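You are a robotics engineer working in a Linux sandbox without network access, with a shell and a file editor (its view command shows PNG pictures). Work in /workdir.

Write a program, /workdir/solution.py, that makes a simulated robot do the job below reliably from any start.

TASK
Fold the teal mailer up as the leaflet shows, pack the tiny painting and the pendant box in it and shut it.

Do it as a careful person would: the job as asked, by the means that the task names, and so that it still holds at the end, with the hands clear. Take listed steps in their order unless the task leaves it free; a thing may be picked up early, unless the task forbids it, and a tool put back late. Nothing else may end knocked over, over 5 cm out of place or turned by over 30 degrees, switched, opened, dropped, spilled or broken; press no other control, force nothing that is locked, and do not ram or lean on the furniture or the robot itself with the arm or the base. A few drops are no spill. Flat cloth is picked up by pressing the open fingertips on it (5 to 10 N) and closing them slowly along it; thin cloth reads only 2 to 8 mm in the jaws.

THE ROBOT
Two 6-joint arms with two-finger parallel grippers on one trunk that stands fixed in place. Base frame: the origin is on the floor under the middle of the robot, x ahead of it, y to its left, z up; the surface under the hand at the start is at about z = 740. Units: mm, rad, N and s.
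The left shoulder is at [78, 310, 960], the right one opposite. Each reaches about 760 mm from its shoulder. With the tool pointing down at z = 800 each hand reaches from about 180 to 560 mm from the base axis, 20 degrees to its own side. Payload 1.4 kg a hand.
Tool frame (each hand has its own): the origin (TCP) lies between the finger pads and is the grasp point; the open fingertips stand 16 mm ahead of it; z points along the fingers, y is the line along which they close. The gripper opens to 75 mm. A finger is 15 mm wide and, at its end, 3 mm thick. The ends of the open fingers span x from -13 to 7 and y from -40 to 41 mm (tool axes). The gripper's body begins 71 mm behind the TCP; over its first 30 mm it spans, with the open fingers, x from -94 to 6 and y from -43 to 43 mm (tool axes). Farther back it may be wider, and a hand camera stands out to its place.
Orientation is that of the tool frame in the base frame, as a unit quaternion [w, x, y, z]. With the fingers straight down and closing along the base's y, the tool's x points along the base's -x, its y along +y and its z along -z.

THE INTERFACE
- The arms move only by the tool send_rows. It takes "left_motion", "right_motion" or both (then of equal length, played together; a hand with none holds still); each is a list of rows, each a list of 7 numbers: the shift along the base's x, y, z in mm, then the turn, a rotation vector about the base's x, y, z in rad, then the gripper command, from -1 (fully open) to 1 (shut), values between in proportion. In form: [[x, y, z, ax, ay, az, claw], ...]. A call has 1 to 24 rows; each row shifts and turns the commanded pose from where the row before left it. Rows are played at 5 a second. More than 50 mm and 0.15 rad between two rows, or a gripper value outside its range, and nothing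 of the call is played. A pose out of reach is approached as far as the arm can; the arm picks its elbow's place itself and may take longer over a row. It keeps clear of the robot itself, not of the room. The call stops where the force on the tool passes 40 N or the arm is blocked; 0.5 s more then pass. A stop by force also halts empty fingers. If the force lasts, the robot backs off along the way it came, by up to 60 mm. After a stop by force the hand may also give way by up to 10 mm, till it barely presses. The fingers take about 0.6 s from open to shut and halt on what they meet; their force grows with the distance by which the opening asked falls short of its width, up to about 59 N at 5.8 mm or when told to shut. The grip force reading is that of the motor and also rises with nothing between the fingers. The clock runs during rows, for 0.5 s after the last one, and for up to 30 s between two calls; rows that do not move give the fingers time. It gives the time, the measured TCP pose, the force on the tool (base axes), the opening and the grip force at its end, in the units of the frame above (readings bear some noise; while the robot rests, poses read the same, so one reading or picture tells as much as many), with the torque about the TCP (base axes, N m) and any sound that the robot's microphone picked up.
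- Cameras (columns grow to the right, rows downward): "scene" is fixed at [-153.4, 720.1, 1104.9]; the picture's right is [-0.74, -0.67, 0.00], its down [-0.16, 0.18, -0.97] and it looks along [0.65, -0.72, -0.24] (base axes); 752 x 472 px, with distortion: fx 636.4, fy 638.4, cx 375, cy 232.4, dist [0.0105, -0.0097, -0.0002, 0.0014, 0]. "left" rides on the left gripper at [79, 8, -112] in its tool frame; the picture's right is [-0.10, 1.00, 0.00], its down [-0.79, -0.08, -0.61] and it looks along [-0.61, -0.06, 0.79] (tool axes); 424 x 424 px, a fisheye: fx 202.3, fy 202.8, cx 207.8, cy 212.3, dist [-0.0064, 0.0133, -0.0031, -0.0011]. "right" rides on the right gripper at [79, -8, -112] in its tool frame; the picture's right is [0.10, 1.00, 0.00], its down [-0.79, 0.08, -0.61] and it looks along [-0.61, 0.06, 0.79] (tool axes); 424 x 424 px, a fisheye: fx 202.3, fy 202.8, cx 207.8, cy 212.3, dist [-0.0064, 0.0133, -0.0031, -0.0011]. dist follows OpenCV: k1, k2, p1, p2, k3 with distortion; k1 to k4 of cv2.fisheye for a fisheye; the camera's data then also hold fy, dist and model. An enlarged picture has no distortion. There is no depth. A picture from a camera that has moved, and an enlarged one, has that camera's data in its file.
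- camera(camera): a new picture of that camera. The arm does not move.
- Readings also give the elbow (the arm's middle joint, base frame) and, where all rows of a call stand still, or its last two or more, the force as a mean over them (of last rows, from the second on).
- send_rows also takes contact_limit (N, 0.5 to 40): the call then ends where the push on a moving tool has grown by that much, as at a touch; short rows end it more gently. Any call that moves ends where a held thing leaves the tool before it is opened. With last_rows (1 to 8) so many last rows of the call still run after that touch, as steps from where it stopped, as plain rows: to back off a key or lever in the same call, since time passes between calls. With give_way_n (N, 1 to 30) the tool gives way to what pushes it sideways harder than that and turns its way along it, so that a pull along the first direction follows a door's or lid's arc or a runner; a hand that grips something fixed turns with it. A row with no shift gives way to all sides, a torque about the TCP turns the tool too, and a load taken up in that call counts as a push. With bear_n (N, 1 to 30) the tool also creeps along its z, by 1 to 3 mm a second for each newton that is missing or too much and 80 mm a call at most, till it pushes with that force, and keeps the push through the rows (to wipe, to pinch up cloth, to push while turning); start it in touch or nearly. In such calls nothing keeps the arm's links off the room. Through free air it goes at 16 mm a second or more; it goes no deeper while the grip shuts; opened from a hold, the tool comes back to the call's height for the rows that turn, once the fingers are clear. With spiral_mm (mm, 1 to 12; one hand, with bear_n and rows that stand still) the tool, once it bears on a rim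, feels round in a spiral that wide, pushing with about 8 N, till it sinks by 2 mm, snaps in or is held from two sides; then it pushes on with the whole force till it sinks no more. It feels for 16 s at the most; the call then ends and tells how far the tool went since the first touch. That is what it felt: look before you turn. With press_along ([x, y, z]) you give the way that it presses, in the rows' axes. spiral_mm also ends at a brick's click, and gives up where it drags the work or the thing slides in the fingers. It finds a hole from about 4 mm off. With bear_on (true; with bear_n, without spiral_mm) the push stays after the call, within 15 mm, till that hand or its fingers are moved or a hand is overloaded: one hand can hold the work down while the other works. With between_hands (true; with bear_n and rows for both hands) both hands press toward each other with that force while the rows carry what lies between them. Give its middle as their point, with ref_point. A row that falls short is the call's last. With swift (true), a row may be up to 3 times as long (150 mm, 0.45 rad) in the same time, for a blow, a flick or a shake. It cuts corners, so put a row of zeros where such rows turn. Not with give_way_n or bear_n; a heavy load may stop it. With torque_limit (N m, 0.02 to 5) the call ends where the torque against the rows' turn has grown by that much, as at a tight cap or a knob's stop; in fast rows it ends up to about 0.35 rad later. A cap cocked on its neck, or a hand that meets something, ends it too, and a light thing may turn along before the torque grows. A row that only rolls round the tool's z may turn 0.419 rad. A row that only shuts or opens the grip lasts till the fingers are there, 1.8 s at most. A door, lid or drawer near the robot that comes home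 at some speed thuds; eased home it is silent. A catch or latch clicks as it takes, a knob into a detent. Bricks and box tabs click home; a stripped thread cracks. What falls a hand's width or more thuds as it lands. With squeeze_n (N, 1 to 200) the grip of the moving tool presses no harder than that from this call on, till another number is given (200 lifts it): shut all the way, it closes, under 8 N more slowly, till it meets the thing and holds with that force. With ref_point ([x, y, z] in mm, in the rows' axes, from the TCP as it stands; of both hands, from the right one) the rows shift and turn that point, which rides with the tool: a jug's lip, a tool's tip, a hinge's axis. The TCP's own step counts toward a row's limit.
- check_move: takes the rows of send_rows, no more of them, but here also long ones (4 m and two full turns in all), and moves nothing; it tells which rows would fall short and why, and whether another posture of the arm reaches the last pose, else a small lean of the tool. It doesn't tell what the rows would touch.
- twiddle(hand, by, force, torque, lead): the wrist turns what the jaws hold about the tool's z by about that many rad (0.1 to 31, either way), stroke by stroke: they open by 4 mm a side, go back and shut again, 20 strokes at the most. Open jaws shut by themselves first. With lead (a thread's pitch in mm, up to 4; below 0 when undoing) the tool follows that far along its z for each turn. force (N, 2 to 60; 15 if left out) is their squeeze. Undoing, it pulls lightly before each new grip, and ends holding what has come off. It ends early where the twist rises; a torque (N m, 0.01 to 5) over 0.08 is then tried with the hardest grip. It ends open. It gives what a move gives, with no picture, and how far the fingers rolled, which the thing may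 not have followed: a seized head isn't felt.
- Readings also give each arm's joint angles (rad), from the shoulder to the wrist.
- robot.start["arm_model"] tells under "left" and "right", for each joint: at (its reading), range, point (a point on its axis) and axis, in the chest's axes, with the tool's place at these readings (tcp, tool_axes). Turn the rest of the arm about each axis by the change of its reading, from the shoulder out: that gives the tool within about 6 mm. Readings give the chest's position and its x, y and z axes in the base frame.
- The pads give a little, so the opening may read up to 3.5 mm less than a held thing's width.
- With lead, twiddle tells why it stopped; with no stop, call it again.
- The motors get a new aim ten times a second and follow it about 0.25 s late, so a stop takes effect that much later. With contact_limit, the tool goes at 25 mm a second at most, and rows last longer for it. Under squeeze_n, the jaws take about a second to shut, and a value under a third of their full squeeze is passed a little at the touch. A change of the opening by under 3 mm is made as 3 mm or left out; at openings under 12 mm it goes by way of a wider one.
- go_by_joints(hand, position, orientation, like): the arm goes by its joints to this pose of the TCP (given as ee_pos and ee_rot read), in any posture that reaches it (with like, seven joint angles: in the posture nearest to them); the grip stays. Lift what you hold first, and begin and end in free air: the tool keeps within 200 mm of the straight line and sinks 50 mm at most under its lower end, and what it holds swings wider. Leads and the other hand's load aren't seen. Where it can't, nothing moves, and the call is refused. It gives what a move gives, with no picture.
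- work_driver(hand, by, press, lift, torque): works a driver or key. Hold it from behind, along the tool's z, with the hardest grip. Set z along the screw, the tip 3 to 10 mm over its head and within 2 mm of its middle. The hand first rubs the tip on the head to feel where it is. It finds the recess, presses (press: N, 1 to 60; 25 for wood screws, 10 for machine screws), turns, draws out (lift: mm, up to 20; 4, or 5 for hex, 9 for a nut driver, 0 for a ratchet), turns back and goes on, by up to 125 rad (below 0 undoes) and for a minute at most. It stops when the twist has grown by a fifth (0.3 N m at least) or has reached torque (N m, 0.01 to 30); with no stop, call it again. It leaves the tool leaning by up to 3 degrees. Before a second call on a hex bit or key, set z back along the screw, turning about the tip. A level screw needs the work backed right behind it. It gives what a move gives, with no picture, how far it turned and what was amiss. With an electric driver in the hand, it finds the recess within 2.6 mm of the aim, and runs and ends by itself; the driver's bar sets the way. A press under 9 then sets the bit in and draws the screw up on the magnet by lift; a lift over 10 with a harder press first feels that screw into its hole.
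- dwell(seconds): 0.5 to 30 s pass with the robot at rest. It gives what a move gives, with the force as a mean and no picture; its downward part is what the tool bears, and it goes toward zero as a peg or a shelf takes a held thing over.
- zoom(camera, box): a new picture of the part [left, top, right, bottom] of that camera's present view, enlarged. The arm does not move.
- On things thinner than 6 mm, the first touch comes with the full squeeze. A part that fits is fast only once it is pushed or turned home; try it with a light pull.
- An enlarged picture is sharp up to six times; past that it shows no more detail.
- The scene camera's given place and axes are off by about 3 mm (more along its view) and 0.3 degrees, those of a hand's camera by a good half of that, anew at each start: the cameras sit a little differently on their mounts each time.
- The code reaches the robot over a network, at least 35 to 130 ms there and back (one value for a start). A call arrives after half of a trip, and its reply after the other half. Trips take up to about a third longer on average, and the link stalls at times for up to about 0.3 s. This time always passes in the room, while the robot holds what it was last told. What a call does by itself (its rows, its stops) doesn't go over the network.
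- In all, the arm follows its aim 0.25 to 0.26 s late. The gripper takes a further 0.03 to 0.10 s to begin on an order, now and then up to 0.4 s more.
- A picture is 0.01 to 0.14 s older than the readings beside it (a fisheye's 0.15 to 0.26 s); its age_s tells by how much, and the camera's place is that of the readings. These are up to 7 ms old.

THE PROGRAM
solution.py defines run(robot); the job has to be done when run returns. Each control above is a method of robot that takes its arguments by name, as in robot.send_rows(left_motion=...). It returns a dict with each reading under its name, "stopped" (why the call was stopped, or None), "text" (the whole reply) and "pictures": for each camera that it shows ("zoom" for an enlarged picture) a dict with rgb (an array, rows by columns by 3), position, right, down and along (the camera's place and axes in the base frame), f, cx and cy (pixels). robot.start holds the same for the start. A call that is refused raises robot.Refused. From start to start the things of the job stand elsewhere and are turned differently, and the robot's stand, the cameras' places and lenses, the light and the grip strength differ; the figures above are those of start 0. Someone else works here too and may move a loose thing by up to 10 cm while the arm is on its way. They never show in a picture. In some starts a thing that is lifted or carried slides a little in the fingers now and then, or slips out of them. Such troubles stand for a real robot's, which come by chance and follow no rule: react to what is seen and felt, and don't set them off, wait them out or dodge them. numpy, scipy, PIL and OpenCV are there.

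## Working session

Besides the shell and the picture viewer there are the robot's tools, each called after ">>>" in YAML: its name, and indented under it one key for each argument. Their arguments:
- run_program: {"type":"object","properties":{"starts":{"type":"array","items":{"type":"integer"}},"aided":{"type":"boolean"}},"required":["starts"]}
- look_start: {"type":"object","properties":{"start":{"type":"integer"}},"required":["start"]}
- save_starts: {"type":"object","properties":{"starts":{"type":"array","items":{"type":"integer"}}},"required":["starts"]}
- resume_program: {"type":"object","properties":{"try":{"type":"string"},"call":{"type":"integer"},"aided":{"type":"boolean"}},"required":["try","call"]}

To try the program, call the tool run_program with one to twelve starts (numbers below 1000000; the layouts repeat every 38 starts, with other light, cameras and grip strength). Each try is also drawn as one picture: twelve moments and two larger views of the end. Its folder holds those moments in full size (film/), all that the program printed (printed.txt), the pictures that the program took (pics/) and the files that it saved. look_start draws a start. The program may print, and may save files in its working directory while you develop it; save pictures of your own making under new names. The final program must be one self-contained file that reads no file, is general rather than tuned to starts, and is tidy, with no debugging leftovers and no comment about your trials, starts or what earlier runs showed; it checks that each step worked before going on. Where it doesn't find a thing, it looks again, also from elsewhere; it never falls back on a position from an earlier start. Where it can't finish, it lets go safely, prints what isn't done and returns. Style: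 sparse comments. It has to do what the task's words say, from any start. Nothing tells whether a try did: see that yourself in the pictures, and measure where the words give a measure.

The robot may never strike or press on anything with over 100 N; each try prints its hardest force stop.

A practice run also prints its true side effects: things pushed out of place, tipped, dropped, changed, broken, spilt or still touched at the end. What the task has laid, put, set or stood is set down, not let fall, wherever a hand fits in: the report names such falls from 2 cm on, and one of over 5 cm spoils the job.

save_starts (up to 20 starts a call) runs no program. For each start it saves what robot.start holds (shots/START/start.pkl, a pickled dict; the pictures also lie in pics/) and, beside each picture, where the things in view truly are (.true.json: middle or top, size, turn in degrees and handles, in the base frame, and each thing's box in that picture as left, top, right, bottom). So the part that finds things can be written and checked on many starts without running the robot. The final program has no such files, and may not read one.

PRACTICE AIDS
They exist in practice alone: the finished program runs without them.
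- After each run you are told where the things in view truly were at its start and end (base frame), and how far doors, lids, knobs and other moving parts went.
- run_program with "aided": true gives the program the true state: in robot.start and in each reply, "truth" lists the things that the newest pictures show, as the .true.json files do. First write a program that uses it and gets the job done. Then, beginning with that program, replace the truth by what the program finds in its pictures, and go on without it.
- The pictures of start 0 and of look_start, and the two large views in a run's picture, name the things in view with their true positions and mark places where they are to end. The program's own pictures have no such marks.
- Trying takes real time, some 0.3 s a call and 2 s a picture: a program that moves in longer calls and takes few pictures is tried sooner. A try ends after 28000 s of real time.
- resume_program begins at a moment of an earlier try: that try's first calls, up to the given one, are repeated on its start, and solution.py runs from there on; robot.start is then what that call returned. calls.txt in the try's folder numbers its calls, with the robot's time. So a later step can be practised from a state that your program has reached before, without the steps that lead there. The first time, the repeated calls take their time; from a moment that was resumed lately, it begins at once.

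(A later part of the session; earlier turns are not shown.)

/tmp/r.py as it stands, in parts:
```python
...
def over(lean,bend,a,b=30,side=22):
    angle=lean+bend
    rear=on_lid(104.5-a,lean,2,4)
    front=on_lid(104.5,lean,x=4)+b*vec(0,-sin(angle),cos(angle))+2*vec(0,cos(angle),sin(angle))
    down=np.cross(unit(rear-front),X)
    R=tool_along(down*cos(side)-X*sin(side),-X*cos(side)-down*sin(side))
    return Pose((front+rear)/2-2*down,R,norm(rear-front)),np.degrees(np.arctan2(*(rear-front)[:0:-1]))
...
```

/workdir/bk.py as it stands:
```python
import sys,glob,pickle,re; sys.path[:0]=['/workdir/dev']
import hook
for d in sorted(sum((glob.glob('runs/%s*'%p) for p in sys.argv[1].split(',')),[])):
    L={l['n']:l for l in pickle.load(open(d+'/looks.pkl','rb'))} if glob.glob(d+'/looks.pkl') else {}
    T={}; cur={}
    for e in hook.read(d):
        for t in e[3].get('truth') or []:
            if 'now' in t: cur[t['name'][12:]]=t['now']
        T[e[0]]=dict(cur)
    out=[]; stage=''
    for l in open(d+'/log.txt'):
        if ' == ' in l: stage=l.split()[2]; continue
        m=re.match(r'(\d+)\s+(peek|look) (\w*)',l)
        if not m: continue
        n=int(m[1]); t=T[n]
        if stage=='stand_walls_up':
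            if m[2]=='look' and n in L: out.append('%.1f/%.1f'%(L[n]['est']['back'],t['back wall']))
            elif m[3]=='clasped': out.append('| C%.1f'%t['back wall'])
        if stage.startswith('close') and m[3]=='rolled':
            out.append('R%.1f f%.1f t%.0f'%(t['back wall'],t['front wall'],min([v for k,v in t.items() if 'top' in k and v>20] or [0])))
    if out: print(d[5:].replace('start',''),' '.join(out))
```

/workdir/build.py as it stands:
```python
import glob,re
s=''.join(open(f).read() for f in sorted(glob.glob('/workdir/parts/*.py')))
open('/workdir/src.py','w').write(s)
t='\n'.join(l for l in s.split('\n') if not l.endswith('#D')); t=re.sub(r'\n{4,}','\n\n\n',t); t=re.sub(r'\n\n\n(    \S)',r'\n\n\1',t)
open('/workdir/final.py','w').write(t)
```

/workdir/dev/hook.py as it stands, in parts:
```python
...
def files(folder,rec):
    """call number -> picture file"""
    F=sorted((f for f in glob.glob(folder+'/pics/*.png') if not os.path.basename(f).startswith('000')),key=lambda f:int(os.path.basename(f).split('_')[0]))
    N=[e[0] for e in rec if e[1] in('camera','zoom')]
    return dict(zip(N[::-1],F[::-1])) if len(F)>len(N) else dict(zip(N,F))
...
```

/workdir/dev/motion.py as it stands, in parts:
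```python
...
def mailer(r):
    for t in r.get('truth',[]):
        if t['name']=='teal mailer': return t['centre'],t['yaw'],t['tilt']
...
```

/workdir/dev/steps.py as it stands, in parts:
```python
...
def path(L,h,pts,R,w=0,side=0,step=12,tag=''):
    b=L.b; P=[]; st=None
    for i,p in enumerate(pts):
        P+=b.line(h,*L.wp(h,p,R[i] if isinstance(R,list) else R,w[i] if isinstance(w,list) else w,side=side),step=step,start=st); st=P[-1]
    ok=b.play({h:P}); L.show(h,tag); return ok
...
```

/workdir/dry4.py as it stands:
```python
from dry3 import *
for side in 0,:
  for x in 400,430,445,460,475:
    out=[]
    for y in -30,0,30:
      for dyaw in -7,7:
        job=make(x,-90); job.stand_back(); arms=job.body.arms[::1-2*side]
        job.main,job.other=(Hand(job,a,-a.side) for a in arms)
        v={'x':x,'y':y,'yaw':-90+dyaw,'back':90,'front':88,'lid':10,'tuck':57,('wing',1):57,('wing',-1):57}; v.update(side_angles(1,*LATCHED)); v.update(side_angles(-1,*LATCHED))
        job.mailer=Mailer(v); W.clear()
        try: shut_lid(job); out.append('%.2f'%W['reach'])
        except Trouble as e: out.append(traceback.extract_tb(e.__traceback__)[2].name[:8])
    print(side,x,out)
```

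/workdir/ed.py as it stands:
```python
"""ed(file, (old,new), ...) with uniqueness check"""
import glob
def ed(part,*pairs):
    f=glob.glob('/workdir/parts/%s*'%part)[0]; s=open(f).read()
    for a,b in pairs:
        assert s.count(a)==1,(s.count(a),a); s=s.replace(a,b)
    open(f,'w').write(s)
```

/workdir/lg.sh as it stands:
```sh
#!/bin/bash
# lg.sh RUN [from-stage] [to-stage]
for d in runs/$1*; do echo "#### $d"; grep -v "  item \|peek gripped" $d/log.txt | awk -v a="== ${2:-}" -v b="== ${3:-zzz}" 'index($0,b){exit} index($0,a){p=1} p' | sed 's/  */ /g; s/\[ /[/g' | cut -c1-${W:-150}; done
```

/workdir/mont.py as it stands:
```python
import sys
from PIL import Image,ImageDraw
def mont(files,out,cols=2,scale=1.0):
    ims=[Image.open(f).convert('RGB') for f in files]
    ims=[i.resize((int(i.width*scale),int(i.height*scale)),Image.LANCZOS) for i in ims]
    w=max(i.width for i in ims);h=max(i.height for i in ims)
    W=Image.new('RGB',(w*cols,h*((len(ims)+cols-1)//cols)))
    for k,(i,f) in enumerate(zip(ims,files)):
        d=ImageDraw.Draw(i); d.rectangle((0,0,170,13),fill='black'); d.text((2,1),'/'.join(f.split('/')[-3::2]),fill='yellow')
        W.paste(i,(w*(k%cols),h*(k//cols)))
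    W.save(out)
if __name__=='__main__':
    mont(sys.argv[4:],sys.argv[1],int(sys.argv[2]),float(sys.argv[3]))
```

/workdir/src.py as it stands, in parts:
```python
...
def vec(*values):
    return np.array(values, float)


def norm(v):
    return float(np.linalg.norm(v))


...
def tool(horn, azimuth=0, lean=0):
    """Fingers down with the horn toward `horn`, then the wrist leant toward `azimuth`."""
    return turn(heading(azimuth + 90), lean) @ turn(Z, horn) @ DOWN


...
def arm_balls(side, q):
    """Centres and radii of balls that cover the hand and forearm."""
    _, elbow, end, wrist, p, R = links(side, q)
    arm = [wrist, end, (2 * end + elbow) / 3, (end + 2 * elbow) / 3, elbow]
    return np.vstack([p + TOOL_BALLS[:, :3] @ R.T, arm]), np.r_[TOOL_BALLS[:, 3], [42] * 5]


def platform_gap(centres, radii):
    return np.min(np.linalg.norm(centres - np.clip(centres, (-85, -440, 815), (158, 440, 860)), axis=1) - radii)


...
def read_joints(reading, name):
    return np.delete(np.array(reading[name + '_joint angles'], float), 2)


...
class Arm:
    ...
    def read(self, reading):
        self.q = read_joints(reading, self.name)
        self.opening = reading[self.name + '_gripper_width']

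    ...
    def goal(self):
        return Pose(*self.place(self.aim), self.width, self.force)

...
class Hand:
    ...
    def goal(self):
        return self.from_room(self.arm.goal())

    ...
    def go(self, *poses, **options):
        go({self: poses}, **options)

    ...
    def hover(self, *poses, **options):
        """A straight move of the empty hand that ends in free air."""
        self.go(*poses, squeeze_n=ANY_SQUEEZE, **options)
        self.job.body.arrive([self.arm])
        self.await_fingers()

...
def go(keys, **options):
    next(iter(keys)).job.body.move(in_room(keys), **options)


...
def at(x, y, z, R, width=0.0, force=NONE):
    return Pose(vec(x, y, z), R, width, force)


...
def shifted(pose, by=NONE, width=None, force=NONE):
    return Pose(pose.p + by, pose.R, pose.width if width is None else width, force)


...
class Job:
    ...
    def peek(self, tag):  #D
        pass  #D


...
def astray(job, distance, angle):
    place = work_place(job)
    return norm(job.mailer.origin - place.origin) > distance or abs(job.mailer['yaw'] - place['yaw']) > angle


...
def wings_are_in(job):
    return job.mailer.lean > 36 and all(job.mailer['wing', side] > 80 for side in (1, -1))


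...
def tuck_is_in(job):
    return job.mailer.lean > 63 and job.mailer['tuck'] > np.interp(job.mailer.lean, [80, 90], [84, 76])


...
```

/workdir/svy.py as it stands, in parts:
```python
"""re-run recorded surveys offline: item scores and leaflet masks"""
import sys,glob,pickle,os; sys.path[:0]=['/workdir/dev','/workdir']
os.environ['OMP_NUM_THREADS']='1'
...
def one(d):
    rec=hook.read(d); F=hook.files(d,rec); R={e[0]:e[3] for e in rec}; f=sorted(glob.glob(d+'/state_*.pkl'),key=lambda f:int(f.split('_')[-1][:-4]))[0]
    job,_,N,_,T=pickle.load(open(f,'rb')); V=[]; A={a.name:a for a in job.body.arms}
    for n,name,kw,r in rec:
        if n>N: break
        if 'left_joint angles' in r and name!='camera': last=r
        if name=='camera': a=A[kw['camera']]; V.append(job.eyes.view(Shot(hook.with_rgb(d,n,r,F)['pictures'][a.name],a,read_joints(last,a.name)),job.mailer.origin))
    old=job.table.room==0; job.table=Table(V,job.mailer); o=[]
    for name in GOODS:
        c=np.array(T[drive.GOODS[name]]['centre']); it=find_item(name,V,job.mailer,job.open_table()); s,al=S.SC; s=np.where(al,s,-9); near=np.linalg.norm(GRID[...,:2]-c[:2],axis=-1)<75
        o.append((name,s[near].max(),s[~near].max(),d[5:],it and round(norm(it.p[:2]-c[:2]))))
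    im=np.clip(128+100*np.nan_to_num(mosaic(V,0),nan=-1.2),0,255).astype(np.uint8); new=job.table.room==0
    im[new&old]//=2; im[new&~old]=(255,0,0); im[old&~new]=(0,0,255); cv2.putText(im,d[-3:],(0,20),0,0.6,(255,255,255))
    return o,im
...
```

View /tmp/m.png

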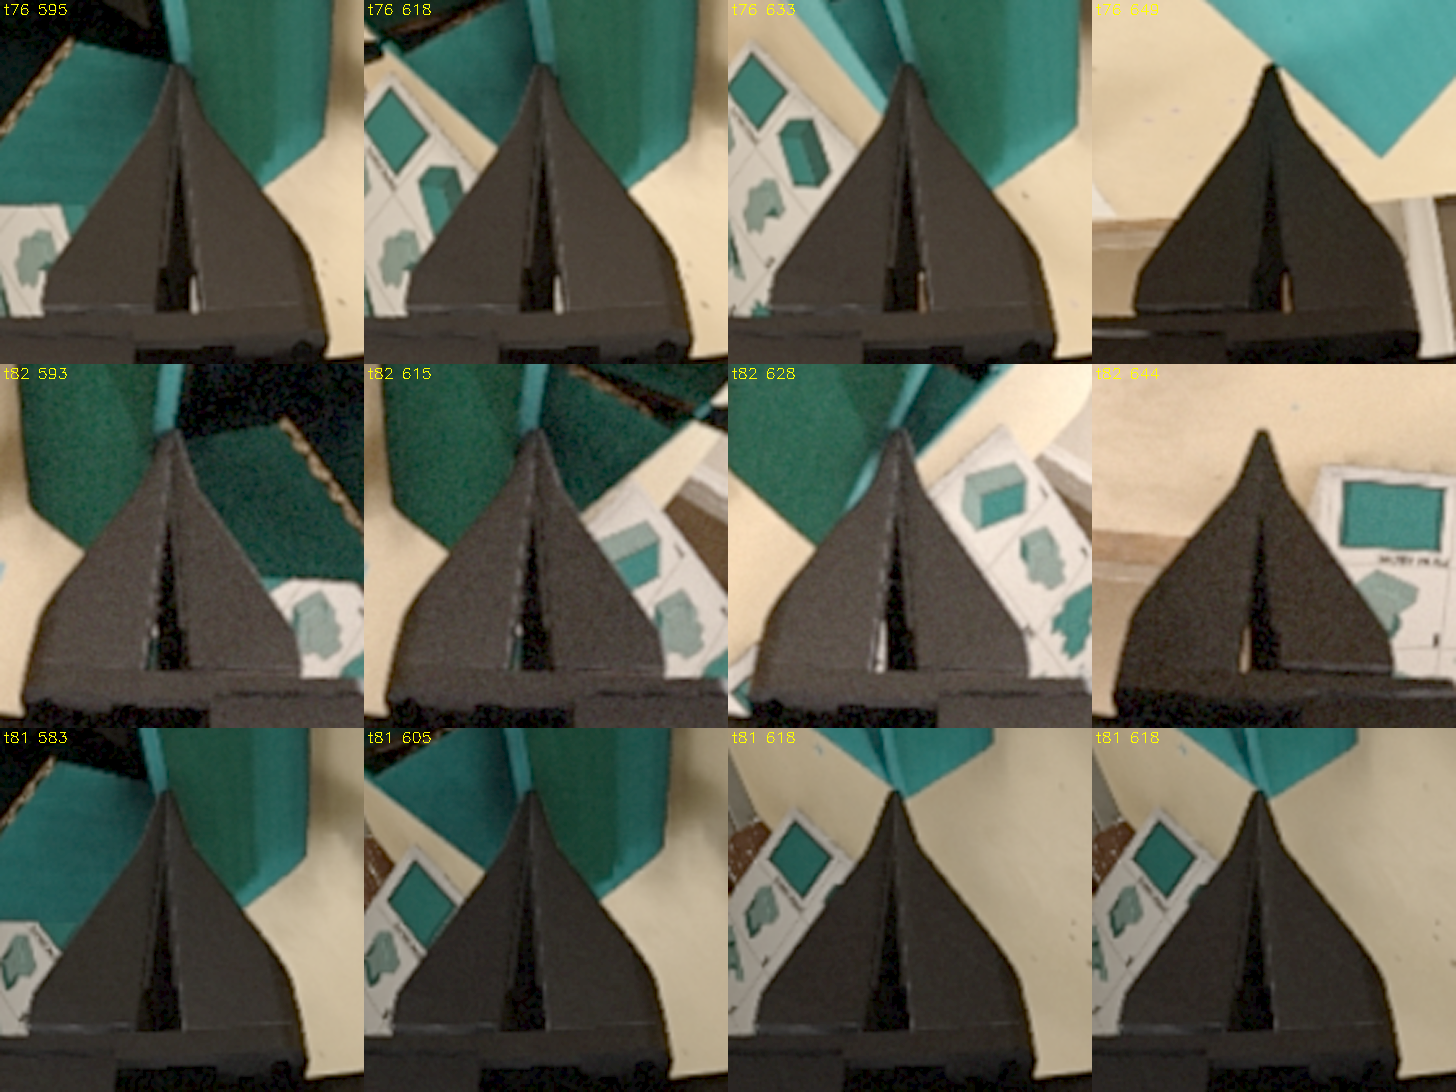

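```bash
cd /workdir && python3 bk.py 083; W=150 ./lg.sh 083_start112 lay_blank fold_front; sed -n '/== survey/,/== lay_blank/p' runs/083_start138/log.txt | cut -c1-150; grep -c . runs/083_start*/log.txt | head -0; grep -h "TROUBLE\|TEXT" runs/083_start*/log.txt | cut -c1-140
```

```text
083_105 83.1/82.7 86.0/86.0 87.2/87.2 | C87.3 86.8/87.3 86.5/87.3 87.4/87.1 R87.3 f88.2 t81 R88.0 f88.3 t81
083_112 80.5/82.3 82.7/85.4 85.1/88.2 89.0/91.5 | C92.2 89.5/92.2 91.3/92.2 92.0/92.0 R91.1 f87.7 t81 R91.1 f88.0 t80
083_138 80.0/81.6 85.3/86.9 86.7/87.8 | C87.9 86.8/87.9 86.5/87.9 86.7/87.8 R87.7 f88.3 t79 R87.9 f88.3 t77
083_140 81.2/82.1 87.7/89.9 | C91.5 90.2/91.5 81.3/82.3 87.5/88.8 | C89.3 87.4/89.3 88.3/89.3 90.3/89.2 R89.2 f88.5 t79 R89.4 f88.5 t80
083_76 81.4/80.5 85.8/85.9 86.7/87.6 | C87.7 86.8/87.7 87.6/87.8 89.0/87.8 R87.8 f88.1 t82 R88.3 f88.2 t84
083_77 80.5/80.5 85.4/85.5 86.8/86.9 | C87.0 86.9/87.0 87.1/87.0 88.3/86.8 R86.7 f87.6 t82 R87.9 f87.8 t85
083_78 81.4/82.4 85.3/86.4 88.7/89.7 | C89.8 88.8/89.8 89.3/89.8 89.4/89.9 R89.4 f87.8 t79 R89.6 f87.9 t77
083_79 81.7/81.7 88.0/88.1 | C89.0 89.4/89.0 88.8/89.1 88.6/89.3 R89.1 f88.2 t82 R89.4 f88.1 t79
083_80 81.3/80.7 84.7/85.6 86.0/88.0 | C88.0 85.6/88.0 87.7/88.0 89.6/87.9 R87.8 f88.1 t82 R88.2 f88.2 t80
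083_81 81.2/81.4 87.4/87.9 | C87.9 87.1/88.0 87.1/88.1 90.4/88.1 R88.1 f87.6 t83 R88.4 f87.9 t80
083_82 80.4/81.0 86.9/88.1 | C88.3 87.2/88.3 87.9/88.4 88.0/88.6 R88.5 f88.3 t81 R88.7 f88.3 t80
083_83 81.0/81.9 83.1/84.2 88.0/89.3 | C90.3 89.0/90.3 89.8/90.3 89.7/90.1 R90.0 f88.2 t81 R90.2 f88.3 t81
#### runs/083_start112
85 == lay_blank t=110
89 look [366, -28, -112] t0 | err 0.5 -0.0 -0.2 
95 look [366, -28, -112] t0 | err 0.7 -0.1 -0.2 
95 drag to [400. 65. 180.] [(-140.0, -60.5, 7), (97.0, 117.5, 0)]
99 tips [-5. 6. 1.] [7. -9. -1.]
106 look [395, 61, 177] t0 | err 0.6 1.0 0.4 
107 == lift_lid_end t=133
113 look [395, 61, 177] t0 | err 1.0 1.0 0.2 
123 peek flicked d[-1 -1 -0] t0 back=6 lid=33 tuck=6 | R[1 192 114] e[1 -1 -1] w75 L[4 -22 2] e[4 -2 -3] w0
130 look [395, 61, 177] t0 back=-0 lid=8 tuck=0 | err 0.2 0.4 0.1 
131 == fold_back t=162
136 peek in d[-0 -0 -0] t0 back=15 lid=29 | R[4 125 25] e[4 2 -3] w0 L[2 -24 2] e[3 -4 -3] w0
139 peek pressed d[2 6 1] t0 be+=-2 back=136 lid=11 be-=-2 | R[0 6 41] e[0 -7 7] w0 L[1 -26 2] e[2 -6 -3] w0
148 look [397, 67, 178] t0 back=69 | err 0.4 1.9 0.6 
148 trouble it did not come out right
161 look [397, 67, 178] t0 | err -0.8 2.8 0.3 
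162 == lay_blank t=222
166 look [397, 67, 178] t0 | err -0.6 2.9 0.3 
167 == lift_lid_end t=225
173 look [397, 67, 178] t0 | err -0.0 2.4 0.3 
178 == fold_back t=238
183 peek in d[0 -2 -0] t0 | R[2 123 28] e[2 -1 0] w0 L[6 -22 2] e[6 -2 -3] w0
186 peek pressed d[0 -2 -0] t0 be+=-4 back=137 be-=-4 | R[-2 16 38] e[-2 3 4] w0 L[5 -22 2] e[5 -2 -3] w0
195 look [397, 67, 178] t0 be+=-1 back=82 be-=-1 | err 1.2 2.7 0.8 
0 == survey t=0
   offset [-0.4  1.5  0. ] edge 112.0
49   item painting [222.0, 292.0, 748.0] -32.0 t0 | err [-3.6  1.   2. ]
49   item pendant box [319.0, -427.0, 749.0] 65.0 t0 | err [ 1.7 -2.5  0.2]
50 == clear_table t=64
55   item painting [222.0, 292.0, 748.0] -32.0 t0 | err [-4.2  1.1  1.2]
58   peek gripped Way(lean=-20, skew=0, roll=0, back=0) 50.8 d[0 0 -0] t0  | 
66   item painting [401.0, 395.0, 748.0] 0.0 t0 | err [-3.6  2.7  0. ]
71   item painting [401.0, 395.0, 748.0] 0.0 t0 | err [-1.1  3.5  0.8]
74   peek gripped Way(lean=30, skew=0, roll=0, back=0) 50.4 d[0 0 -0] t0  | 
82   item painting [520.0, 394.0, 748.0] 0.0 t0 | err [1.9 4.2 0. ]
87   item pendant box [319.0, -427.0, 749.0] 65.0 t0 | err [4.2 8.3 1. ]
90   peek gripped Way(lean=30, skew=0, roll=0, back=0) 47.2 d[0 0 -0] t0  | 
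98   item pendant box [468.0, -402.0, 749.0] 0.0 t0 | err [6.4 1.  0. ]
101 == lay_blank t=134
339 TEXT stopped in row 1 (right hand): the held thing left the tool; the commanded pose is now the measured one
440 TEXT heard: click, click
416 TEXT heard: click, click
478 TEXT heard: click, click
383 TEXT heard: click, click
450 TEXT heard: click, click
TROUBLE the left hand cannot reach shut_lid:2070 lower_lid:1981 go:1037 move:356
TROUBLE the left hand cannot reach shut_lid:2070 lower_lid:1981 go:1037 move:356
TROUBLE the left hand cannot reach shut_lid:2070 lower_lid:1981 go:1037 move:356
60 TEXT stopped in row 2 (left hand): the held thing left the tool; the commanded pose is now the measured one
437 TEXT heard: click, click
495 TEXT stopped in row 1 (right hand): the held thing left the tool; the commanded pose is now the measured one
502 TEXT heard: click, click
365 TEXT heard: click, click
425 TEXT stopped in row 1 (right hand): the held thing left the tool; the commanded pose is now the measured one
426 TEXT stopped in row 1 (right hand): the held thing left the tool; the commanded pose is now the measured one
435 TEXT heard: click, click
612 TEXT stopped in row 2 (right hand): the held thing left the tool; the commanded pose is now the measured one
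352 TEXT stopped in row 1 (left hand): the held thing left the tool; the commanded pose is now the measured one
366 TEXT heard: click, click
433 TEXT stopped in row 1 (right hand): the held thing left the tool; the commanded pose is now the measured one
442 TEXT heard: click, click
317 TEXT the right forearm leant on something, up to 5 N
363 TEXT heard: click, click
427 TEXT heard: click, click
332 TEXT stopped in row 1 (right hand): the held thing left the tool; the commanded pose is now the measured one
341 TEXT heard: click, click
407 TEXT heard: click, click
361 TEXT stopped in row 1 (left hand): the held thing left the tool; the commanded pose is now the measured one
368 TEXT heard: click, click
438 TEXT heard: click, click
359 TEXT heard: click, click
423 TEXT heard: click, click
366 TEXT heard: click, click
433 TEXT heard: click, click
358 TEXT heard: click, click
423 TEXT heard: click, click
```

```bash
cd /workdir && grep -l "leant" runs/07[5-9]*/log.txt runs/08*/log.txt; grep -B5 -A3 "leant" runs/08*/log.txt | cut -c1-170 | sed 's/runs.\(08._start[0-9]*\).log.txt/\1/'
```

```text
runs/077_start60/log.txt
runs/082_start72/log.txt
runs/083_start78/log.txt
082_start72-324   look [421, 3, -90] t0 back=87 | err -1.4 0.7 -0.6 
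082_start72-333   peek wiped d[0 -1 1] t0  | L[79 12 18] e[-19  21  23] w4 R[ 37 -55  33] e[-1 -2 -1] w2
082_start72-337   look [420, 3, -90] t0  | err -0.7 0.9 -0.3 
082_start72-346   peek wiped d[1 0 0] t0 be-=92 | L[81 12 18] e[-16  20  22] w4 R[ 36 -56  33] e[-2 -3 -1] w2
082_start72-349   peek clasped d[1 0 0] t0 be-=90 fe-=90 back=92 | L[84 11 14] e[ 4 -1 -3] w3 R[ 37 -55  33] e[-1 -2 -1] w2
082_start72:350 TEXT the right forearm leant on something, up to 4 N
082_start72-356   look [420, 4, -90] t0  | err -0.0 -2.2 0.0 
082_start72-360   peek lid back d[4 0 3] t0 fe-=88 lid=-24 | L[85 10 14] e[ 3 -1 -3] w3 R[ 57  86 130] e[-3 -6 -3] w0
082_start72-367   look [424, 2, -87] t0 lid=-5 | err 1.0 -2.1 -0.4 
--
083_start78-302   look [425, 1, -89] t0  | err 1.2 -0.3 -0.6 
083_start78-305   peek wiped d[-1 0 1] t0 back=90 | L[82 11 20] e[-1 -1 -1] w3 R[ 35 -55  32] e[ 0  1 -2] w3
083_start78-309   look [425, 1, -89] t0  | err 1.3 -0.8 -0.6 
083_start78-312   peek clasped d[-1 1 1] t0  | L[83 11 19] e[0 0 0] w3 R[ 35 -55  32] e[ 0  1 -2] w3
083_start78-316   look [425, 1, -89] t0  | err 1.2 -0.8 -0.6 
083_start78:317 TEXT the right forearm leant on something, up to 5 N
083_start78-323   look [425, 1, -89] t0  | err 0.7 -1.6 -0.6 
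083_start78-327   peek lid back d[4 -1 4] t0 be-=88 fe-=87 lid=-20 | L[83 12 20] e[-1  0  0] w3 R[ 60  84 128] e[ 0 -8 -5] w0
083_start78-334   look [430, -2, -86] t0 lid=-2 | err 1.1 -1.5 -0.1 
```

```bash
cd /workdir && grep -B3 "leant" runs/077_start60/log.txt | cut -c1-150; cat > /tmp/g.py <<'E'
import sys,glob; sys.path[:0]=['/workdir/dev','/workdir']
import hook, numpy as np
from src import *
np.set_printoptions(precision=0,suppress=True,linewidth=200)
d,n=sys.argv[1],int(sys.argv[2]); rec=hook.read('runs/'+d); R={e[0]:e for e in rec}
for k in n-5,n-4,n,n+1:
    e=R[k]; r=e[3]
    if 'left_joint angles' not in r: continue
    B=[arm_balls(s,read_joints(r,a)) for s,a in((1,'left'),(-1,'right'))]
    (c,ra),(dd,s)=B; G=np.linalg.norm(c[:,None]-dd,axis=-1)-ra[:,None]-s; i,j=np.unravel_index(G.argmin(),G.shape)
    print(k,e[1],'gap %.0f'%G.min(),i,j,c[i],dd[j],'plat',[round(platform_gap(*b)) for b in B],r['text'][:200].replace('\n',' | '))
print(B[0][0].T,B[1][0].T,sep='\n')
F=hook.files('runs/'+d,rec); print([F[k] for k in range(n-4,n) if k in F])
E
python3 /tmp/g.py 083_start78 317
```

```text
323   peek wiped d[-0 -2 -0] t0 back=87 | R[87  9 19] e[ 0 -1 -1] w3 L[ 34 -55  33] e[ 0  0 -1] w2
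327   look [424, -1, -90] t0  | err 0.2 1.4 0.5 
330   peek clasped d[-0 -1 -0] t0  | R[86 10 20] e[0 0 1] w3 L[ 35 -55  33] e[ 0  0 -1] w2
331 TEXT the left forearm leant on something, up to 4 NTraceback (most recent call last):
  File "/tmp/g.py", line 11, in <module>
    print(k,e[1],'gap %.0f'%G.min(),i,j,c[i],dd[j],'plat',[round(platform_gap(*b)) for b in B],r['text'][:200].replace('\n',' | '))
                                                                                               ~^^^^^^^^
KeyError: 'text'
```

```bash
cd /workdir && sed -i "s/,r\['text'\]\[:200\].replace('\\\\n',' | '))/)/" /tmp/g.py && python3 /tmp/g.py 083_start78 317
```

```text
313 dwell gap 26 5 5 [401.  43. 873.] [405. -46. 890.] plat [110, 144]
317 send_rows gap 27 5 5 [402.  43. 873.] [405. -47. 887.] plat [110, 144]
318 send_rows gap 200 5 1 [402.  44. 873.] [ 371. -216.  911.] plat [110, 172]
[[ 429.  410.  370.  371.  401.  402.  351.  286.  323.  286.  252.  219.  186.]
 [  85.   83.  115.   45.  113.   44.   77.   83.   76.  107.  136.  164.  193.]
 [ 764.  800.  840.  836.  877.  873.  886.  780.  909.  965. 1037. 1109. 1180.]]
[[ 370.  371.  337.  407.  339.  409.  373.  369.  374.  371.  295.  219.  143.]
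 [-204. -216. -246. -248. -209. -211. -257. -342. -281. -281. -286. -290. -295.]
 [ 873.  911.  958.  956.  988.  986. 1007.  916. 1036. 1110. 1145. 1181. 1216.]]
['runs/083_start78/pics/353_left.png', 'runs/083_start78/pics/354_right.png', 'runs/083_start78/pics/355_zoom.png']
```

```bash
cd /workdir && python3 mont.py /tmp/m.png 3 1.0 runs/083_start78/pics/353_left.png runs/083_start78/pics/354_right.png runs/083_start78/pics/355_zoom.png; python3 - <<'E'
import sys; sys.path[:0]=['/workdir/dev','/workdir']
import hook
rec=hook.read('runs/083_start78'); R={e[0]:e for e in rec}
for k in 310,311,313,317,318:
    r=R[k][3]; print(k,R[k][1],{a:r[a] for a in r if 'force' in a or 'width' in a or 'ee_pos' in a})
E
```

```text
310 send_rows {'left_ee_pos': [422.7, 84.4, 769.9], 'left_wrist_force': [-1.2, 1.5, 4.6], 'left_gripper_width': 2.6, 'left_grasp_force': 8.9, 'right_ee_pos': [369.4, -45.1, 781.5], 'right_wrist_force': [-1.1, 0.6, 6.7], 'right_gripper_width': 2.6, 'right_grasp_force': 41.9}
311 send_rows {'left_ee_pos': [422.7, 84.4, 769.9], 'left_wrist_force': [0.4, 0.3, 3.8], 'left_mean force': [-0.37, 1.04, 4.07], 'left_gripper_width': 2.6, 'left_grasp_force': 19.5, 'right_ee_pos': [369.4, -45.1, 781.5], 'right_wrist_force': [-1.5, -0.2, 6.9], 'right_mean force': [-0.92, -0.07, 6.54], 'right_gripper_width': 2.6, 'right_grasp_force': 42.2}
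313 dwell {'left_ee_pos': [422.7, 84.4, 769.9], 'left_wrist_force': [-0.2, 0.6, 4.0], 'left_mean force': [0.12, 1.09, 3.73], 'left_gripper_width': 2.6, 'left_grasp_force': 19.7, 'right_ee_pos': [369.4, -45.1, 781.5], 'right_wrist_force': [-0.7, -0.1, 6.9], 'right_mean force': [-0.87, -0.19, 6.39], 'right_gripper_width': 2.6, 'right_grasp_force': 42.1}
317 send_rows {'left_ee_pos': [422.6, 84.4, 769.9], 'left_wrist_force': [-0.9, 1.6, 3.7], 'left_gripper_width': 2.6, 'left_grasp_force': 19.4, 'right_ee_pos': [370.0, -46.4, 778.5], 'right_wrist_force': [-1.2, -0.9, 0.0], 'right_gripper_width': 30.4, 'right_grasp_force': 0.1}
318 send_rows {'left_ee_pos': [422.5, 84.4, 769.9], 'left_wrist_force': [-0.2, 1.1, 4.6], 'left_gripper_width': 2.6, 'left_grasp_force': 19.4, 'right_ee_pos': [370.3, -209.6, 879.0], 'right_wrist_force': [-1.7, 0.3, -1.0], 'right_gripper_width': 0.0, 'right_grasp_force': 39.9}
```

View /tmp/m.png

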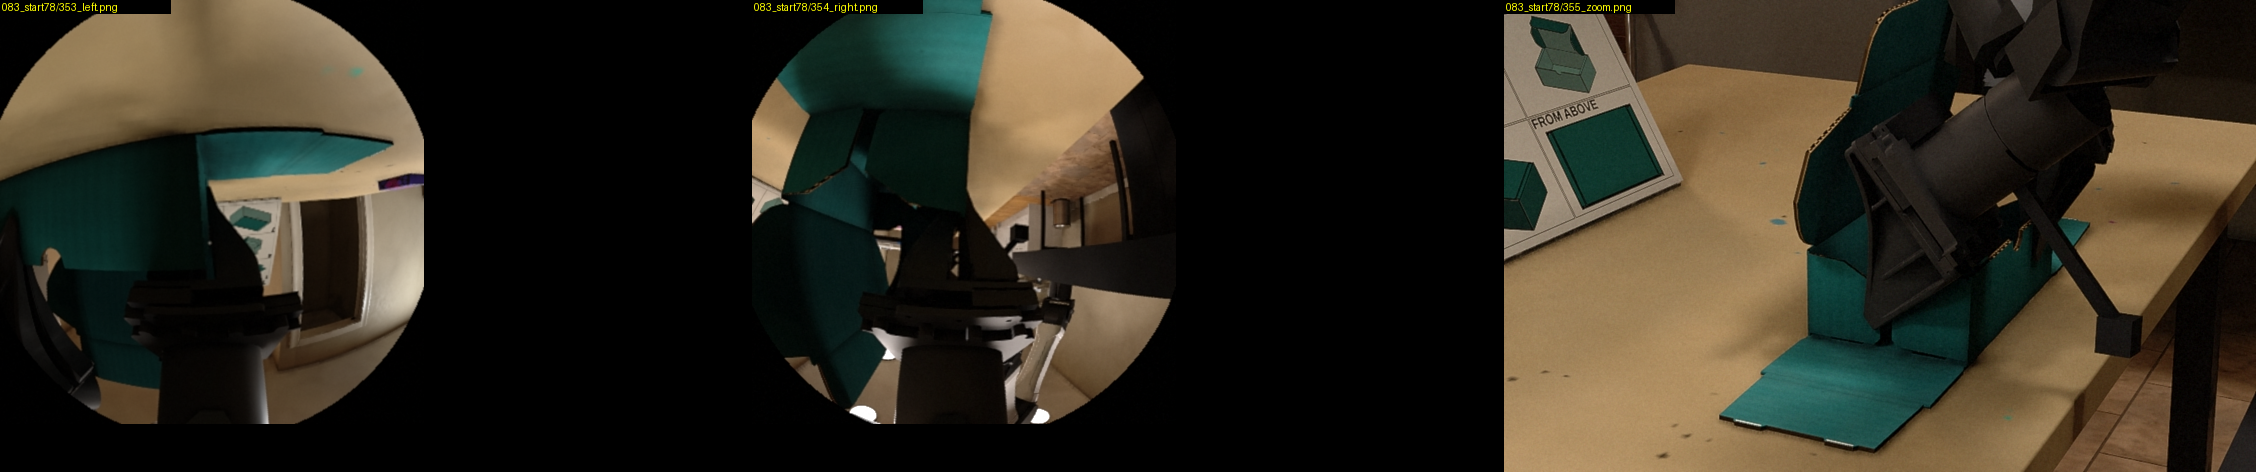

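```bash
cd /workdir && cat > /tmp/e.py <<'E'
from ed import ed
ed('75',("np.interp(start['x'], [365, 400], [0, 35])","np.interp(start['x'], [365, 410], [0, 45])"))
ed('85',
('''    """The main hand takes the lid over, and the other steadies the mailer."""
    main, other, R = job.main, job.other, tool(90, -10, 55)
''','''    """The main hand takes the lid over. The other steadies the mailer, its fingertips aslant across a wall's top."""
    main, other, R = job.main, job.other, tool(60, -30, 55)
'''),
("""    other.hover(at(125, -10, 85, R))
    other.go(at(85, -10, 72, R), at(85, -10, 64, R, force=-15 * Z), rows=4)
""","""    other.hover(at(125, -20, 85, R))
    other.go(at(85.5, -10, 72, R), at(85.5, -10, 64, R, force=-14 * Z), rows=4)
"""),
("""    main.hover(shifted(press[0], 40 * Z), rows=3)
    other.go(shifted(other.goal(), 2 * Z), rows=3)
    other.hover(shifted(other.goal(), vec(65, 0, 35)))
""","""    other.go(shifted(other.goal(), 2 * Z), rows=3)
    other.hover(shifted(other.goal(), vec(8, 0, 12)), shifted(other.goal(), vec(65, 0, 35)), rows=3)
    job.peek('left')  #D
    main.hover(shifted(press[0], 40 * Z), rows=3)
"""),
("""    return job.mailer.lean > 85 and tuck_is_in(job) and wings_are_in(job)
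""","""    return job.mailer.lean > 85 and tuck_is_in(job) and wings_are_in(job) and not astray(job, 120, 40)
"""))
E
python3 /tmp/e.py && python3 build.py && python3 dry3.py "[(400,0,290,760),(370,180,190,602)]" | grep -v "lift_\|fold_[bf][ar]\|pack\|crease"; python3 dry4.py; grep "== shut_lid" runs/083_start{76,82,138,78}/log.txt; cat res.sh
```

```text
400 0
  fold_first_ears    reach 0.36 plat 34 table 2 xmax 613 gap 92 rows 150
  fold_second_ears   reach 0.52 plat 50 table 2 xmax 614 gap 101 rows 137
  stand_walls_up     reach 0.46 plat 89 table 8 xmax 533 gap 47 rows 107
  close_first_side   reach 0.60 plat 80 table 9 xmax 497 gap 20 rows 246
  close_second_side  reach 0.51 plat 70 table 11 xmax 505 gap 23 rows 286
  shut_lid           reach 0.42 plat 94 table 15 xmax 552 gap 37 rows 177
370 180
  fold_first_ears    reach 0.36 plat 25 table 4 xmax 587 gap 64 rows 151
  fold_second_ears   reach 0.43 plat 25 table 4 xmax 589 gap 96 rows 137
  stand_walls_up     reach 0.38 plat 65 table 10 xmax 508 gap 42 rows 107
  close_first_side   reach 0.51 plat 55 table 11 xmax 472 gap 20 rows 246
  close_second_side  reach 0.42 plat 44 table 12 xmax 479 gap 23 rows 286
  shut_lid           reach 0.34 plat 69 table 19 xmax 526 gap 39 rows 177
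0 400 ['0.39', '0.54', '0.38', '0.56', '0.39', '0.57']
0 430 ['0.39', '0.53', '0.39', '0.56', '0.37', '0.55']
0 445 ['0.35', '0.43', '0.35', '0.53', '0.33', '0.52']
0 460 ['0.26', '0.32', '0.30', '0.48', '0.28', '0.50']
0 475 ['0.16', '0.22', '0.25', '0.37', '0.23', '0.47']
runs/083_start76/log.txt:561 == shut_lid t=837
runs/083_start82/log.txt:558 == shut_lid t=858
runs/083_start138/log.txt:575 == shut_lid t=844
runs/083_start138/log.txt:681 == shut_lid t=973
runs/083_start138/log.txt:697 == shut_lid t=991
runs/083_start138/log.txt:713 == shut_lid t=1009
runs/083_start78/log.txt:553 == shut_lid t=811
#!/bin/bash
echo "{\"try\":\"$1\",\"call\":$2}" > /workdir/dev/resume.json
```

```bash
cd /workdir && python3 - <<'E'
from ed import ed
ed('85',(" and wings_are_in(job) and not astray(job, 120, 40)"," and wings_are_in(job)"))
E
python3 build.py
```

```text
(no output)
```

>>> resume_program:
  try: "083_start76"
  call: 561
  aided: true

```text
start 76: the program ran to its end; ended at 932 s after 84 calls; force stops 0; side effects: none; picture: runs/084_start76/film.png
truly, at the start (base frame, mm): teal mailer middle [428.0, -40.0, 741.0], turned -107.0 degrees; tiny painting middle [702.0, 85.0, 748.0], turned -174.0 degrees; teal mailer inside top [432.0, -41.0, 743.0], turned -107.0 degrees; pendant box middle [518.0, -297.0, 749.0], turned 158.0 degrees; teal mailer right inner wall middle [374.0, -215.0, 741.0], turned to 0.0 degrees (shut 90.0, open 0.0); teal mailer right wall top middle [383.0, -184.0, 741.0], turned to 0.0 degrees (shut 90.0, open 0.0); teal mailer left front ear middle [382.0, 88.0, 741.0], turned to -0.0 degrees (shut 90.0, open 0.0); teal mailer left inner wall middle [483.0, 135.0, 741.0], turned to 0.0 degrees (shut 90.0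, open 0.0)
truly, at the end (base frame, mm): teal mailer middle [439.0, -4.0, 741.0], turned -87.0 degrees; teal mailer left wall top middle [435.0, 82.0, 801.0], turned to 89.5 degrees (shut 90.0, open 0.0); teal mailer right wall top middle [443.0, -89.0, 801.0], turned to 88.4 degrees (shut 90.0, open 0.0); teal mailer right front ear middle [412.0, -90.0, 770.0], turned to 89.5 degrees (shut 90.0, open 0.0); teal mailer right outer wall middle [443.0, -92.0, 771.0], turned to 89.5 degrees (shut 90.0, open 0.0); teal mailer left outer wall middle [435.0, 85.0, 771.0], turned to 89.5 degrees (shut 90.0, open 0.0); teal mailer right inner wall middle [443.0, -85.0, 772.0], turned to 90.9 degrees (shut 90.0, open 0.0); teal mailer right lid wing middle [443.0, -81.0, 777.0], turned to 88.9 degrees (shut 90.0, open 0.0); teal mailer left inner wall middle [435.0, 78.0, 772.0], turned to 89.9 degrees (shut 90.0, open 0.0); teal mailer left lid wing middle [436.0, 74.0, 777.0], turned to 88.9 degrees (shut 90.0, open 0.0); teal mailer lid middle [439.0, -4.0, 798.0], turned to 91.5 degrees (shut 90.0, open 0.0); teal mailer front wall middle [384.0, -6.0, 771.0], turned to 89.3 degrees (shut 90.0, open 0.0); teal mailer tuck flap middle [387.0, -6.0, 770.0], turned to 88.1 degrees (shut 90.0, open 0.0); teal mailer back wall middle [492.0, -1.0, 771.0], turned to 91.0 degrees (shut 90.0, open 0.0)
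truly, parts that move: teal mailer right inner wall turns from 90 (shut) to 0 (open) degrees: 0 at the start, 0 to 107.9 on the way, 90.9 at the end; teal mailer right wall top turns from 90 (shut) to 0 (open) degrees: 0 at the start, 0 to 98.6 on the way, 88.4 at the end; teal mailer left front ear turns from 90 (shut) to 0 (open) degrees: -0 at the start, -4.7 to 141.2 on the way, 89.5 at the end; teal mailer left inner wall turns from 90 (shut) to 0 (open) degrees: 0 at the start, 0 to 106.6 on the way, 89.9 at the end; teal mailer right outer wall turns from 90 (shut) to 0 (open) degrees: -0 at the start, -0 to 90.4 on the way, 89.5 at the end; teal mailer right back ear turns from 90 (shut) to 0 (open) degrees: 0 at the start, -4.9 to 137.9 on the way, 89.5 at the end; teal mailer right front ear turns from 90 (shut) to 0 (open) degrees: -0 at the start, -4.7 to 139.3 on the way, 89.5 at the end; teal mailer right lid wing turns from 90 (shut) to 0 (open) degrees: 0 at the start, 0 to 102.7 on the way, 88.9 at the end
```

>>> resume_program:
  try: "083_start82"
  call: 558
  aided: true

```text
start 82: the program ran to its end; ended at 957 s after 84 calls; force stops 0; side effects: none; picture: runs/085_start82/film.png
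truly, at the start (base frame, mm): teal mailer middle [363.0, -11.0, 741.0], turned 51.0 degrees; tiny painting middle [465.0, 251.0, 748.0], turned -107.0 degrees; teal mailer inside top [360.0, -8.0, 743.0], turned 51.0 degrees; pendant box middle [300.0, -279.0, 749.0], turned -21.0 degrees; teal mailer right back ear middle [369.0, 125.0, 741.0], turned to 0.0 degrees (shut 90.0, open 0.0); teal mailer right lid wing middle [298.0, 171.0, 741.0], turned to 0.0 degrees (shut 90.0, open 0.0); teal mailer right wall top middle [459.0, 106.0, 741.0], turned to 0.0 degrees (shut 90.0, open 0.0); teal mailer right outer wall middle [438.0, 80.0, 741.0], turned to -0.0 degrees (shut 90.0, open 0.0); teal mailer right inner wall middle [480.0, 131.0, 741.0], turned to 0.0 degrees (shut 90.0, open 0.0); teal mailer lid middle [236.0, 94.0, 741.0], turned to -0.0 degrees (shut 90.0, open 0.0); teal mailer back wall middle [299.0, 42.0, 741.0], turned to -0.0 degrees (shut 90.0, open 0.0); teal mailer tuck flap middle [175.0, 144.0, 741.0], turned to -0.0 degrees (shut 90.0, open 0.0); teal mailer right front ear middle [496.0, 21.0, 741.0], turned to -0.0 degrees (shut 90.0, open 0.0); teal mailer left lid wing middle [173.0, 18.0, 741.0], turned to 0.0 degrees (shut 90.0, open 0.0); teal mailer left back ear middle [231.0, -43.0, 741.0], turned to 0.0 degrees (shut 90.0, open 0.0); teal mailer front wall middle [428.0, -64.0, 741.0], turned to 0.0 degrees (shut 90.0, open 0.0)
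truly, at the end (base frame, mm): teal mailer middle [427.0, 4.0, 741.0], turned -93.0 degrees; teal mailer left wall top middle [432.0, 90.0, 801.0], turned to 86.9 degrees (shut 90.0, open 0.0); teal mailer right wall top middle [423.0, -81.0, 801.0], turned to 88.8 degrees (shut 90.0, open 0.0); teal mailer left outer wall middle [432.0, 93.0, 771.0], turned to 89.5 degrees (shut 90.0, open 0.0); teal mailer right outer wall middle [423.0, -84.0, 771.0], turned to 89.6 degrees (shut 90.0, open 0.0); teal mailer left inner wall middle [432.0, 86.0, 772.0], turned to 92.4 degrees (shut 90.0, open 0.0); teal mailer left lid wing middle [432.0, 82.0, 777.0], turned to 89.0 degrees (shut 90.0, open 0.0); teal mailer right inner wall middle [423.0, -77.0, 772.0], turned to 91.1 degrees (shut 90.0, open 0.0); teal mailer lid middle [428.0, 4.0, 798.0], turned to 91.5 degrees (shut 90.0, open 0.0); teal mailer front wall middle [373.0, 7.0, 771.0], turned to 89.4 degrees (shut 90.0, open 0.0); teal mailer tuck flap middle [376.0, 7.0, 770.0], turned to 88.1 degrees (shut 90.0, open 0.0); teal mailer back wall middle [481.0, 2.0, 771.0], turned to 91.1 degrees (shut 90.0, open 0.0)
truly, parts that move: teal mailer right back ear turns from 90 (shut) to 0 (open) degrees: 0 at the start, -4.3 to 143.5 on the way, 89.5 at the end; teal mailer right lid wing turns from 90 (shut) to 0 (open) degrees: 0 at the start, -0.1 to 102.9 on the way, 88.3 at the end; teal mailer right wall top turns from 90 (shut) to 0 (open) degrees: 0 at the start, 0 to 98.5 on the way, 88.8 at the end; teal mailer right outer wall turns from 90 (shut) to 0 (open) degrees: -0 at the start, -0 to 90.4 on the way, 89.6 at the end; teal mailer right inner wall turns from 90 (shut) to 0 (open) degrees: 0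 at the start, 0 to 107.3 on the way, 91.1 at the end; teal mailer lid turns from 90 (shut) to 0 (open) degrees: -0 at the start, -19.9 to 91.5 on the way, 91.5 at the end; teal mailer back wall turns from 90 (shut) to 0 (open) degrees: -0 at the start, -0 to 136.9 on the way, 91.1 at the end; teal mailer tuck flap turns from 90 (shut) to 0 (open) degrees: -0 at the start, -1.9 to 125.6 on the way, 88.1 at the end
```

>>> resume_program:
  try: "083_start138"
  call: 575
  aided: true

```text
start 138: the program ran to its end; ended at 938 s after 84 calls; force stops 0; side effects: none; picture: runs/086_start138/film.png
truly, at the start (base frame, mm): teal mailer middle [290.0, -112.0, 741.0], turned -58.0 degrees; tiny painting middle [222.0, 292.0, 748.0], turned -32.0 degrees; teal mailer inside top [294.0, -109.0, 743.0], turned -58.0 degrees; pendant box middle [319.0, -427.0, 749.0], turned 65.0 degrees; teal mailer right front ear middle [278.0, -247.0, 741.0], turned to -0.0 degrees (shut 90.0, open 0.0); teal mailer right outer wall middle [353.0, -211.0, 741.0], turned to -0.0 degrees (shut 90.0, open 0.0); teal mailer right wall top middle [370.0, -239.0, 741.0], turned to 0.0 degrees (shut 90.0, open 0.0); teal mailer right inner wall middle [388.0, -267.0, 741.0], turned to 0.0 degrees (shut 90.0, open 0.0); teal mailer front wall middle [220.0, -156.0, 741.0], turned to 0.0 degrees (shut 90.0, open 0.0); teal mailer right back ear middle [417.0, -160.0, 741.0], turned to 0.0 degrees (shut 90.0, open 0.0); teal mailer back wall middle [361.0, -67.0, 741.0], turned to -0.0 degrees (shut 90.0, open 0.0); teal mailer right lid wing middle [483.0, -107.0, 741.0], turned to 0.0 degrees (shut 90.0, open 0.0); teal mailer left front ear middle [163.0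, -63.0, 741.0], turned to -0.0 degrees (shut 90.0, open 0.0); teal mailer left outer wall middle [227.0, -12.0, 741.0], turned to -0.0 degrees (shut 90.0, open 0.0); teal mailer lid middle [430.0, -23.0, 741.0], turned to -0.0 degrees (shut 90.0, open 0.0); teal mailer left back ear middle [302.0, 24.0, 741.0], turned to 0.0 degrees (shut 90.0, open 0.0)
truly, at the end (base frame, mm): teal mailer middle [407.0, -1.0, 741.0], turned -93.0 degrees; teal mailer left wall top middle [412.0, 84.0, 801.0], turned to 86.9 degrees (shut 90.0, open 0.0); teal mailer right wall top middle [403.0, -86.0, 801.0], turned to 89.2 degrees (shut 90.0, open 0.0); teal mailer left front ear middle [382.0, 86.0, 770.0], turned to 89.5 degrees (shut 90.0, open 0.0); teal mailer left outer wall middle [412.0, 87.0, 771.0], turned to 89.5 degrees (shut 90.0, open 0.0); teal mailer right outer wall middle [402.0, -89.0, 771.0], turned to 89.6 degrees (shut 90.0, open 0.0); teal mailer left inner wall middle [412.0, 80.0, 772.0], turned to 92.4 degrees (shut 90.0, open 0.0); teal mailer left lid wing middle [413.0, 76.0, 777.0], turned to 88.9 degrees (shut 90.0, open 0.0); teal mailer right front ear middle [372.0, -84.0, 770.0], turned to 89.5 degrees (shut 90.0, open 0.0); teal mailer right inner wall middle [403.0, -83.0, 772.0], turned to 91.0 degrees (shut 90.0, open 0.0); teal mailer right lid wing middle [404.0, -79.0, 777.0], turned to 88.0 degrees (shut 90.0, open 0.0); teal mailer lid middle [408.0, -1.0, 798.0], turned to 91.5 degrees (shut 90.0, open 0.0); teal mailer front wall middle [353.0, 2.0, 771.0], turned to 89.4 degrees (shut 90.0, open 0.0); teal mailer tuck flap middle [356.0, 2.0, 770.0], turned to 88.1 degrees (shut 90.0, open 0.0); leaflet middle [690.0, -178.0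, 873.0], turned -102.0 degrees; teal mailer back wall middle [461.0, -4.0, 771.0], turned to 91.0 degrees (shut 90.0, open 0.0)
truly, parts that move: teal mailer right front ear turns from 90 (shut) to 0 (open) degrees: -0 at the start, -4.9 to 139.7 on the way, 89.5 at the end; teal mailer right outer wall turns from 90 (shut) to 0 (open) degrees: -0 at the start, -0 to 90.4 on the way, 89.6 at the end; teal mailer right wall top turns from 90 (shut) to 0 (open) degrees: 0 at the start, -0.1 to 99.2 on the way, 89.2 at the end; teal mailer right inner wall turns from 90 (shut) to 0 (open) degrees: 0 at the start, 0 to 107.8 on the way, 91 at the end; teal mailer front wall turns from 90 (shut) to 0 (open) degrees: 0 at the start, 0 to 137.1 on the way, 89.4 at the end; teal mailer right back ear turns from 90 (shut) to 0 (open) degrees: 0 at the start, -7.9 to 134 on the way, 89.5 at the end; teal mailer back wall turns from 90 (shut) to 0 (open) degrees: -0 at the start, -0 to 138.6 on the way, 91 at the end; teal mailer right lid wing turns from 90 (shut) to 0 (open) degrees: 0 at the start, 0 to 104.1 on the way, 88 at the end
```

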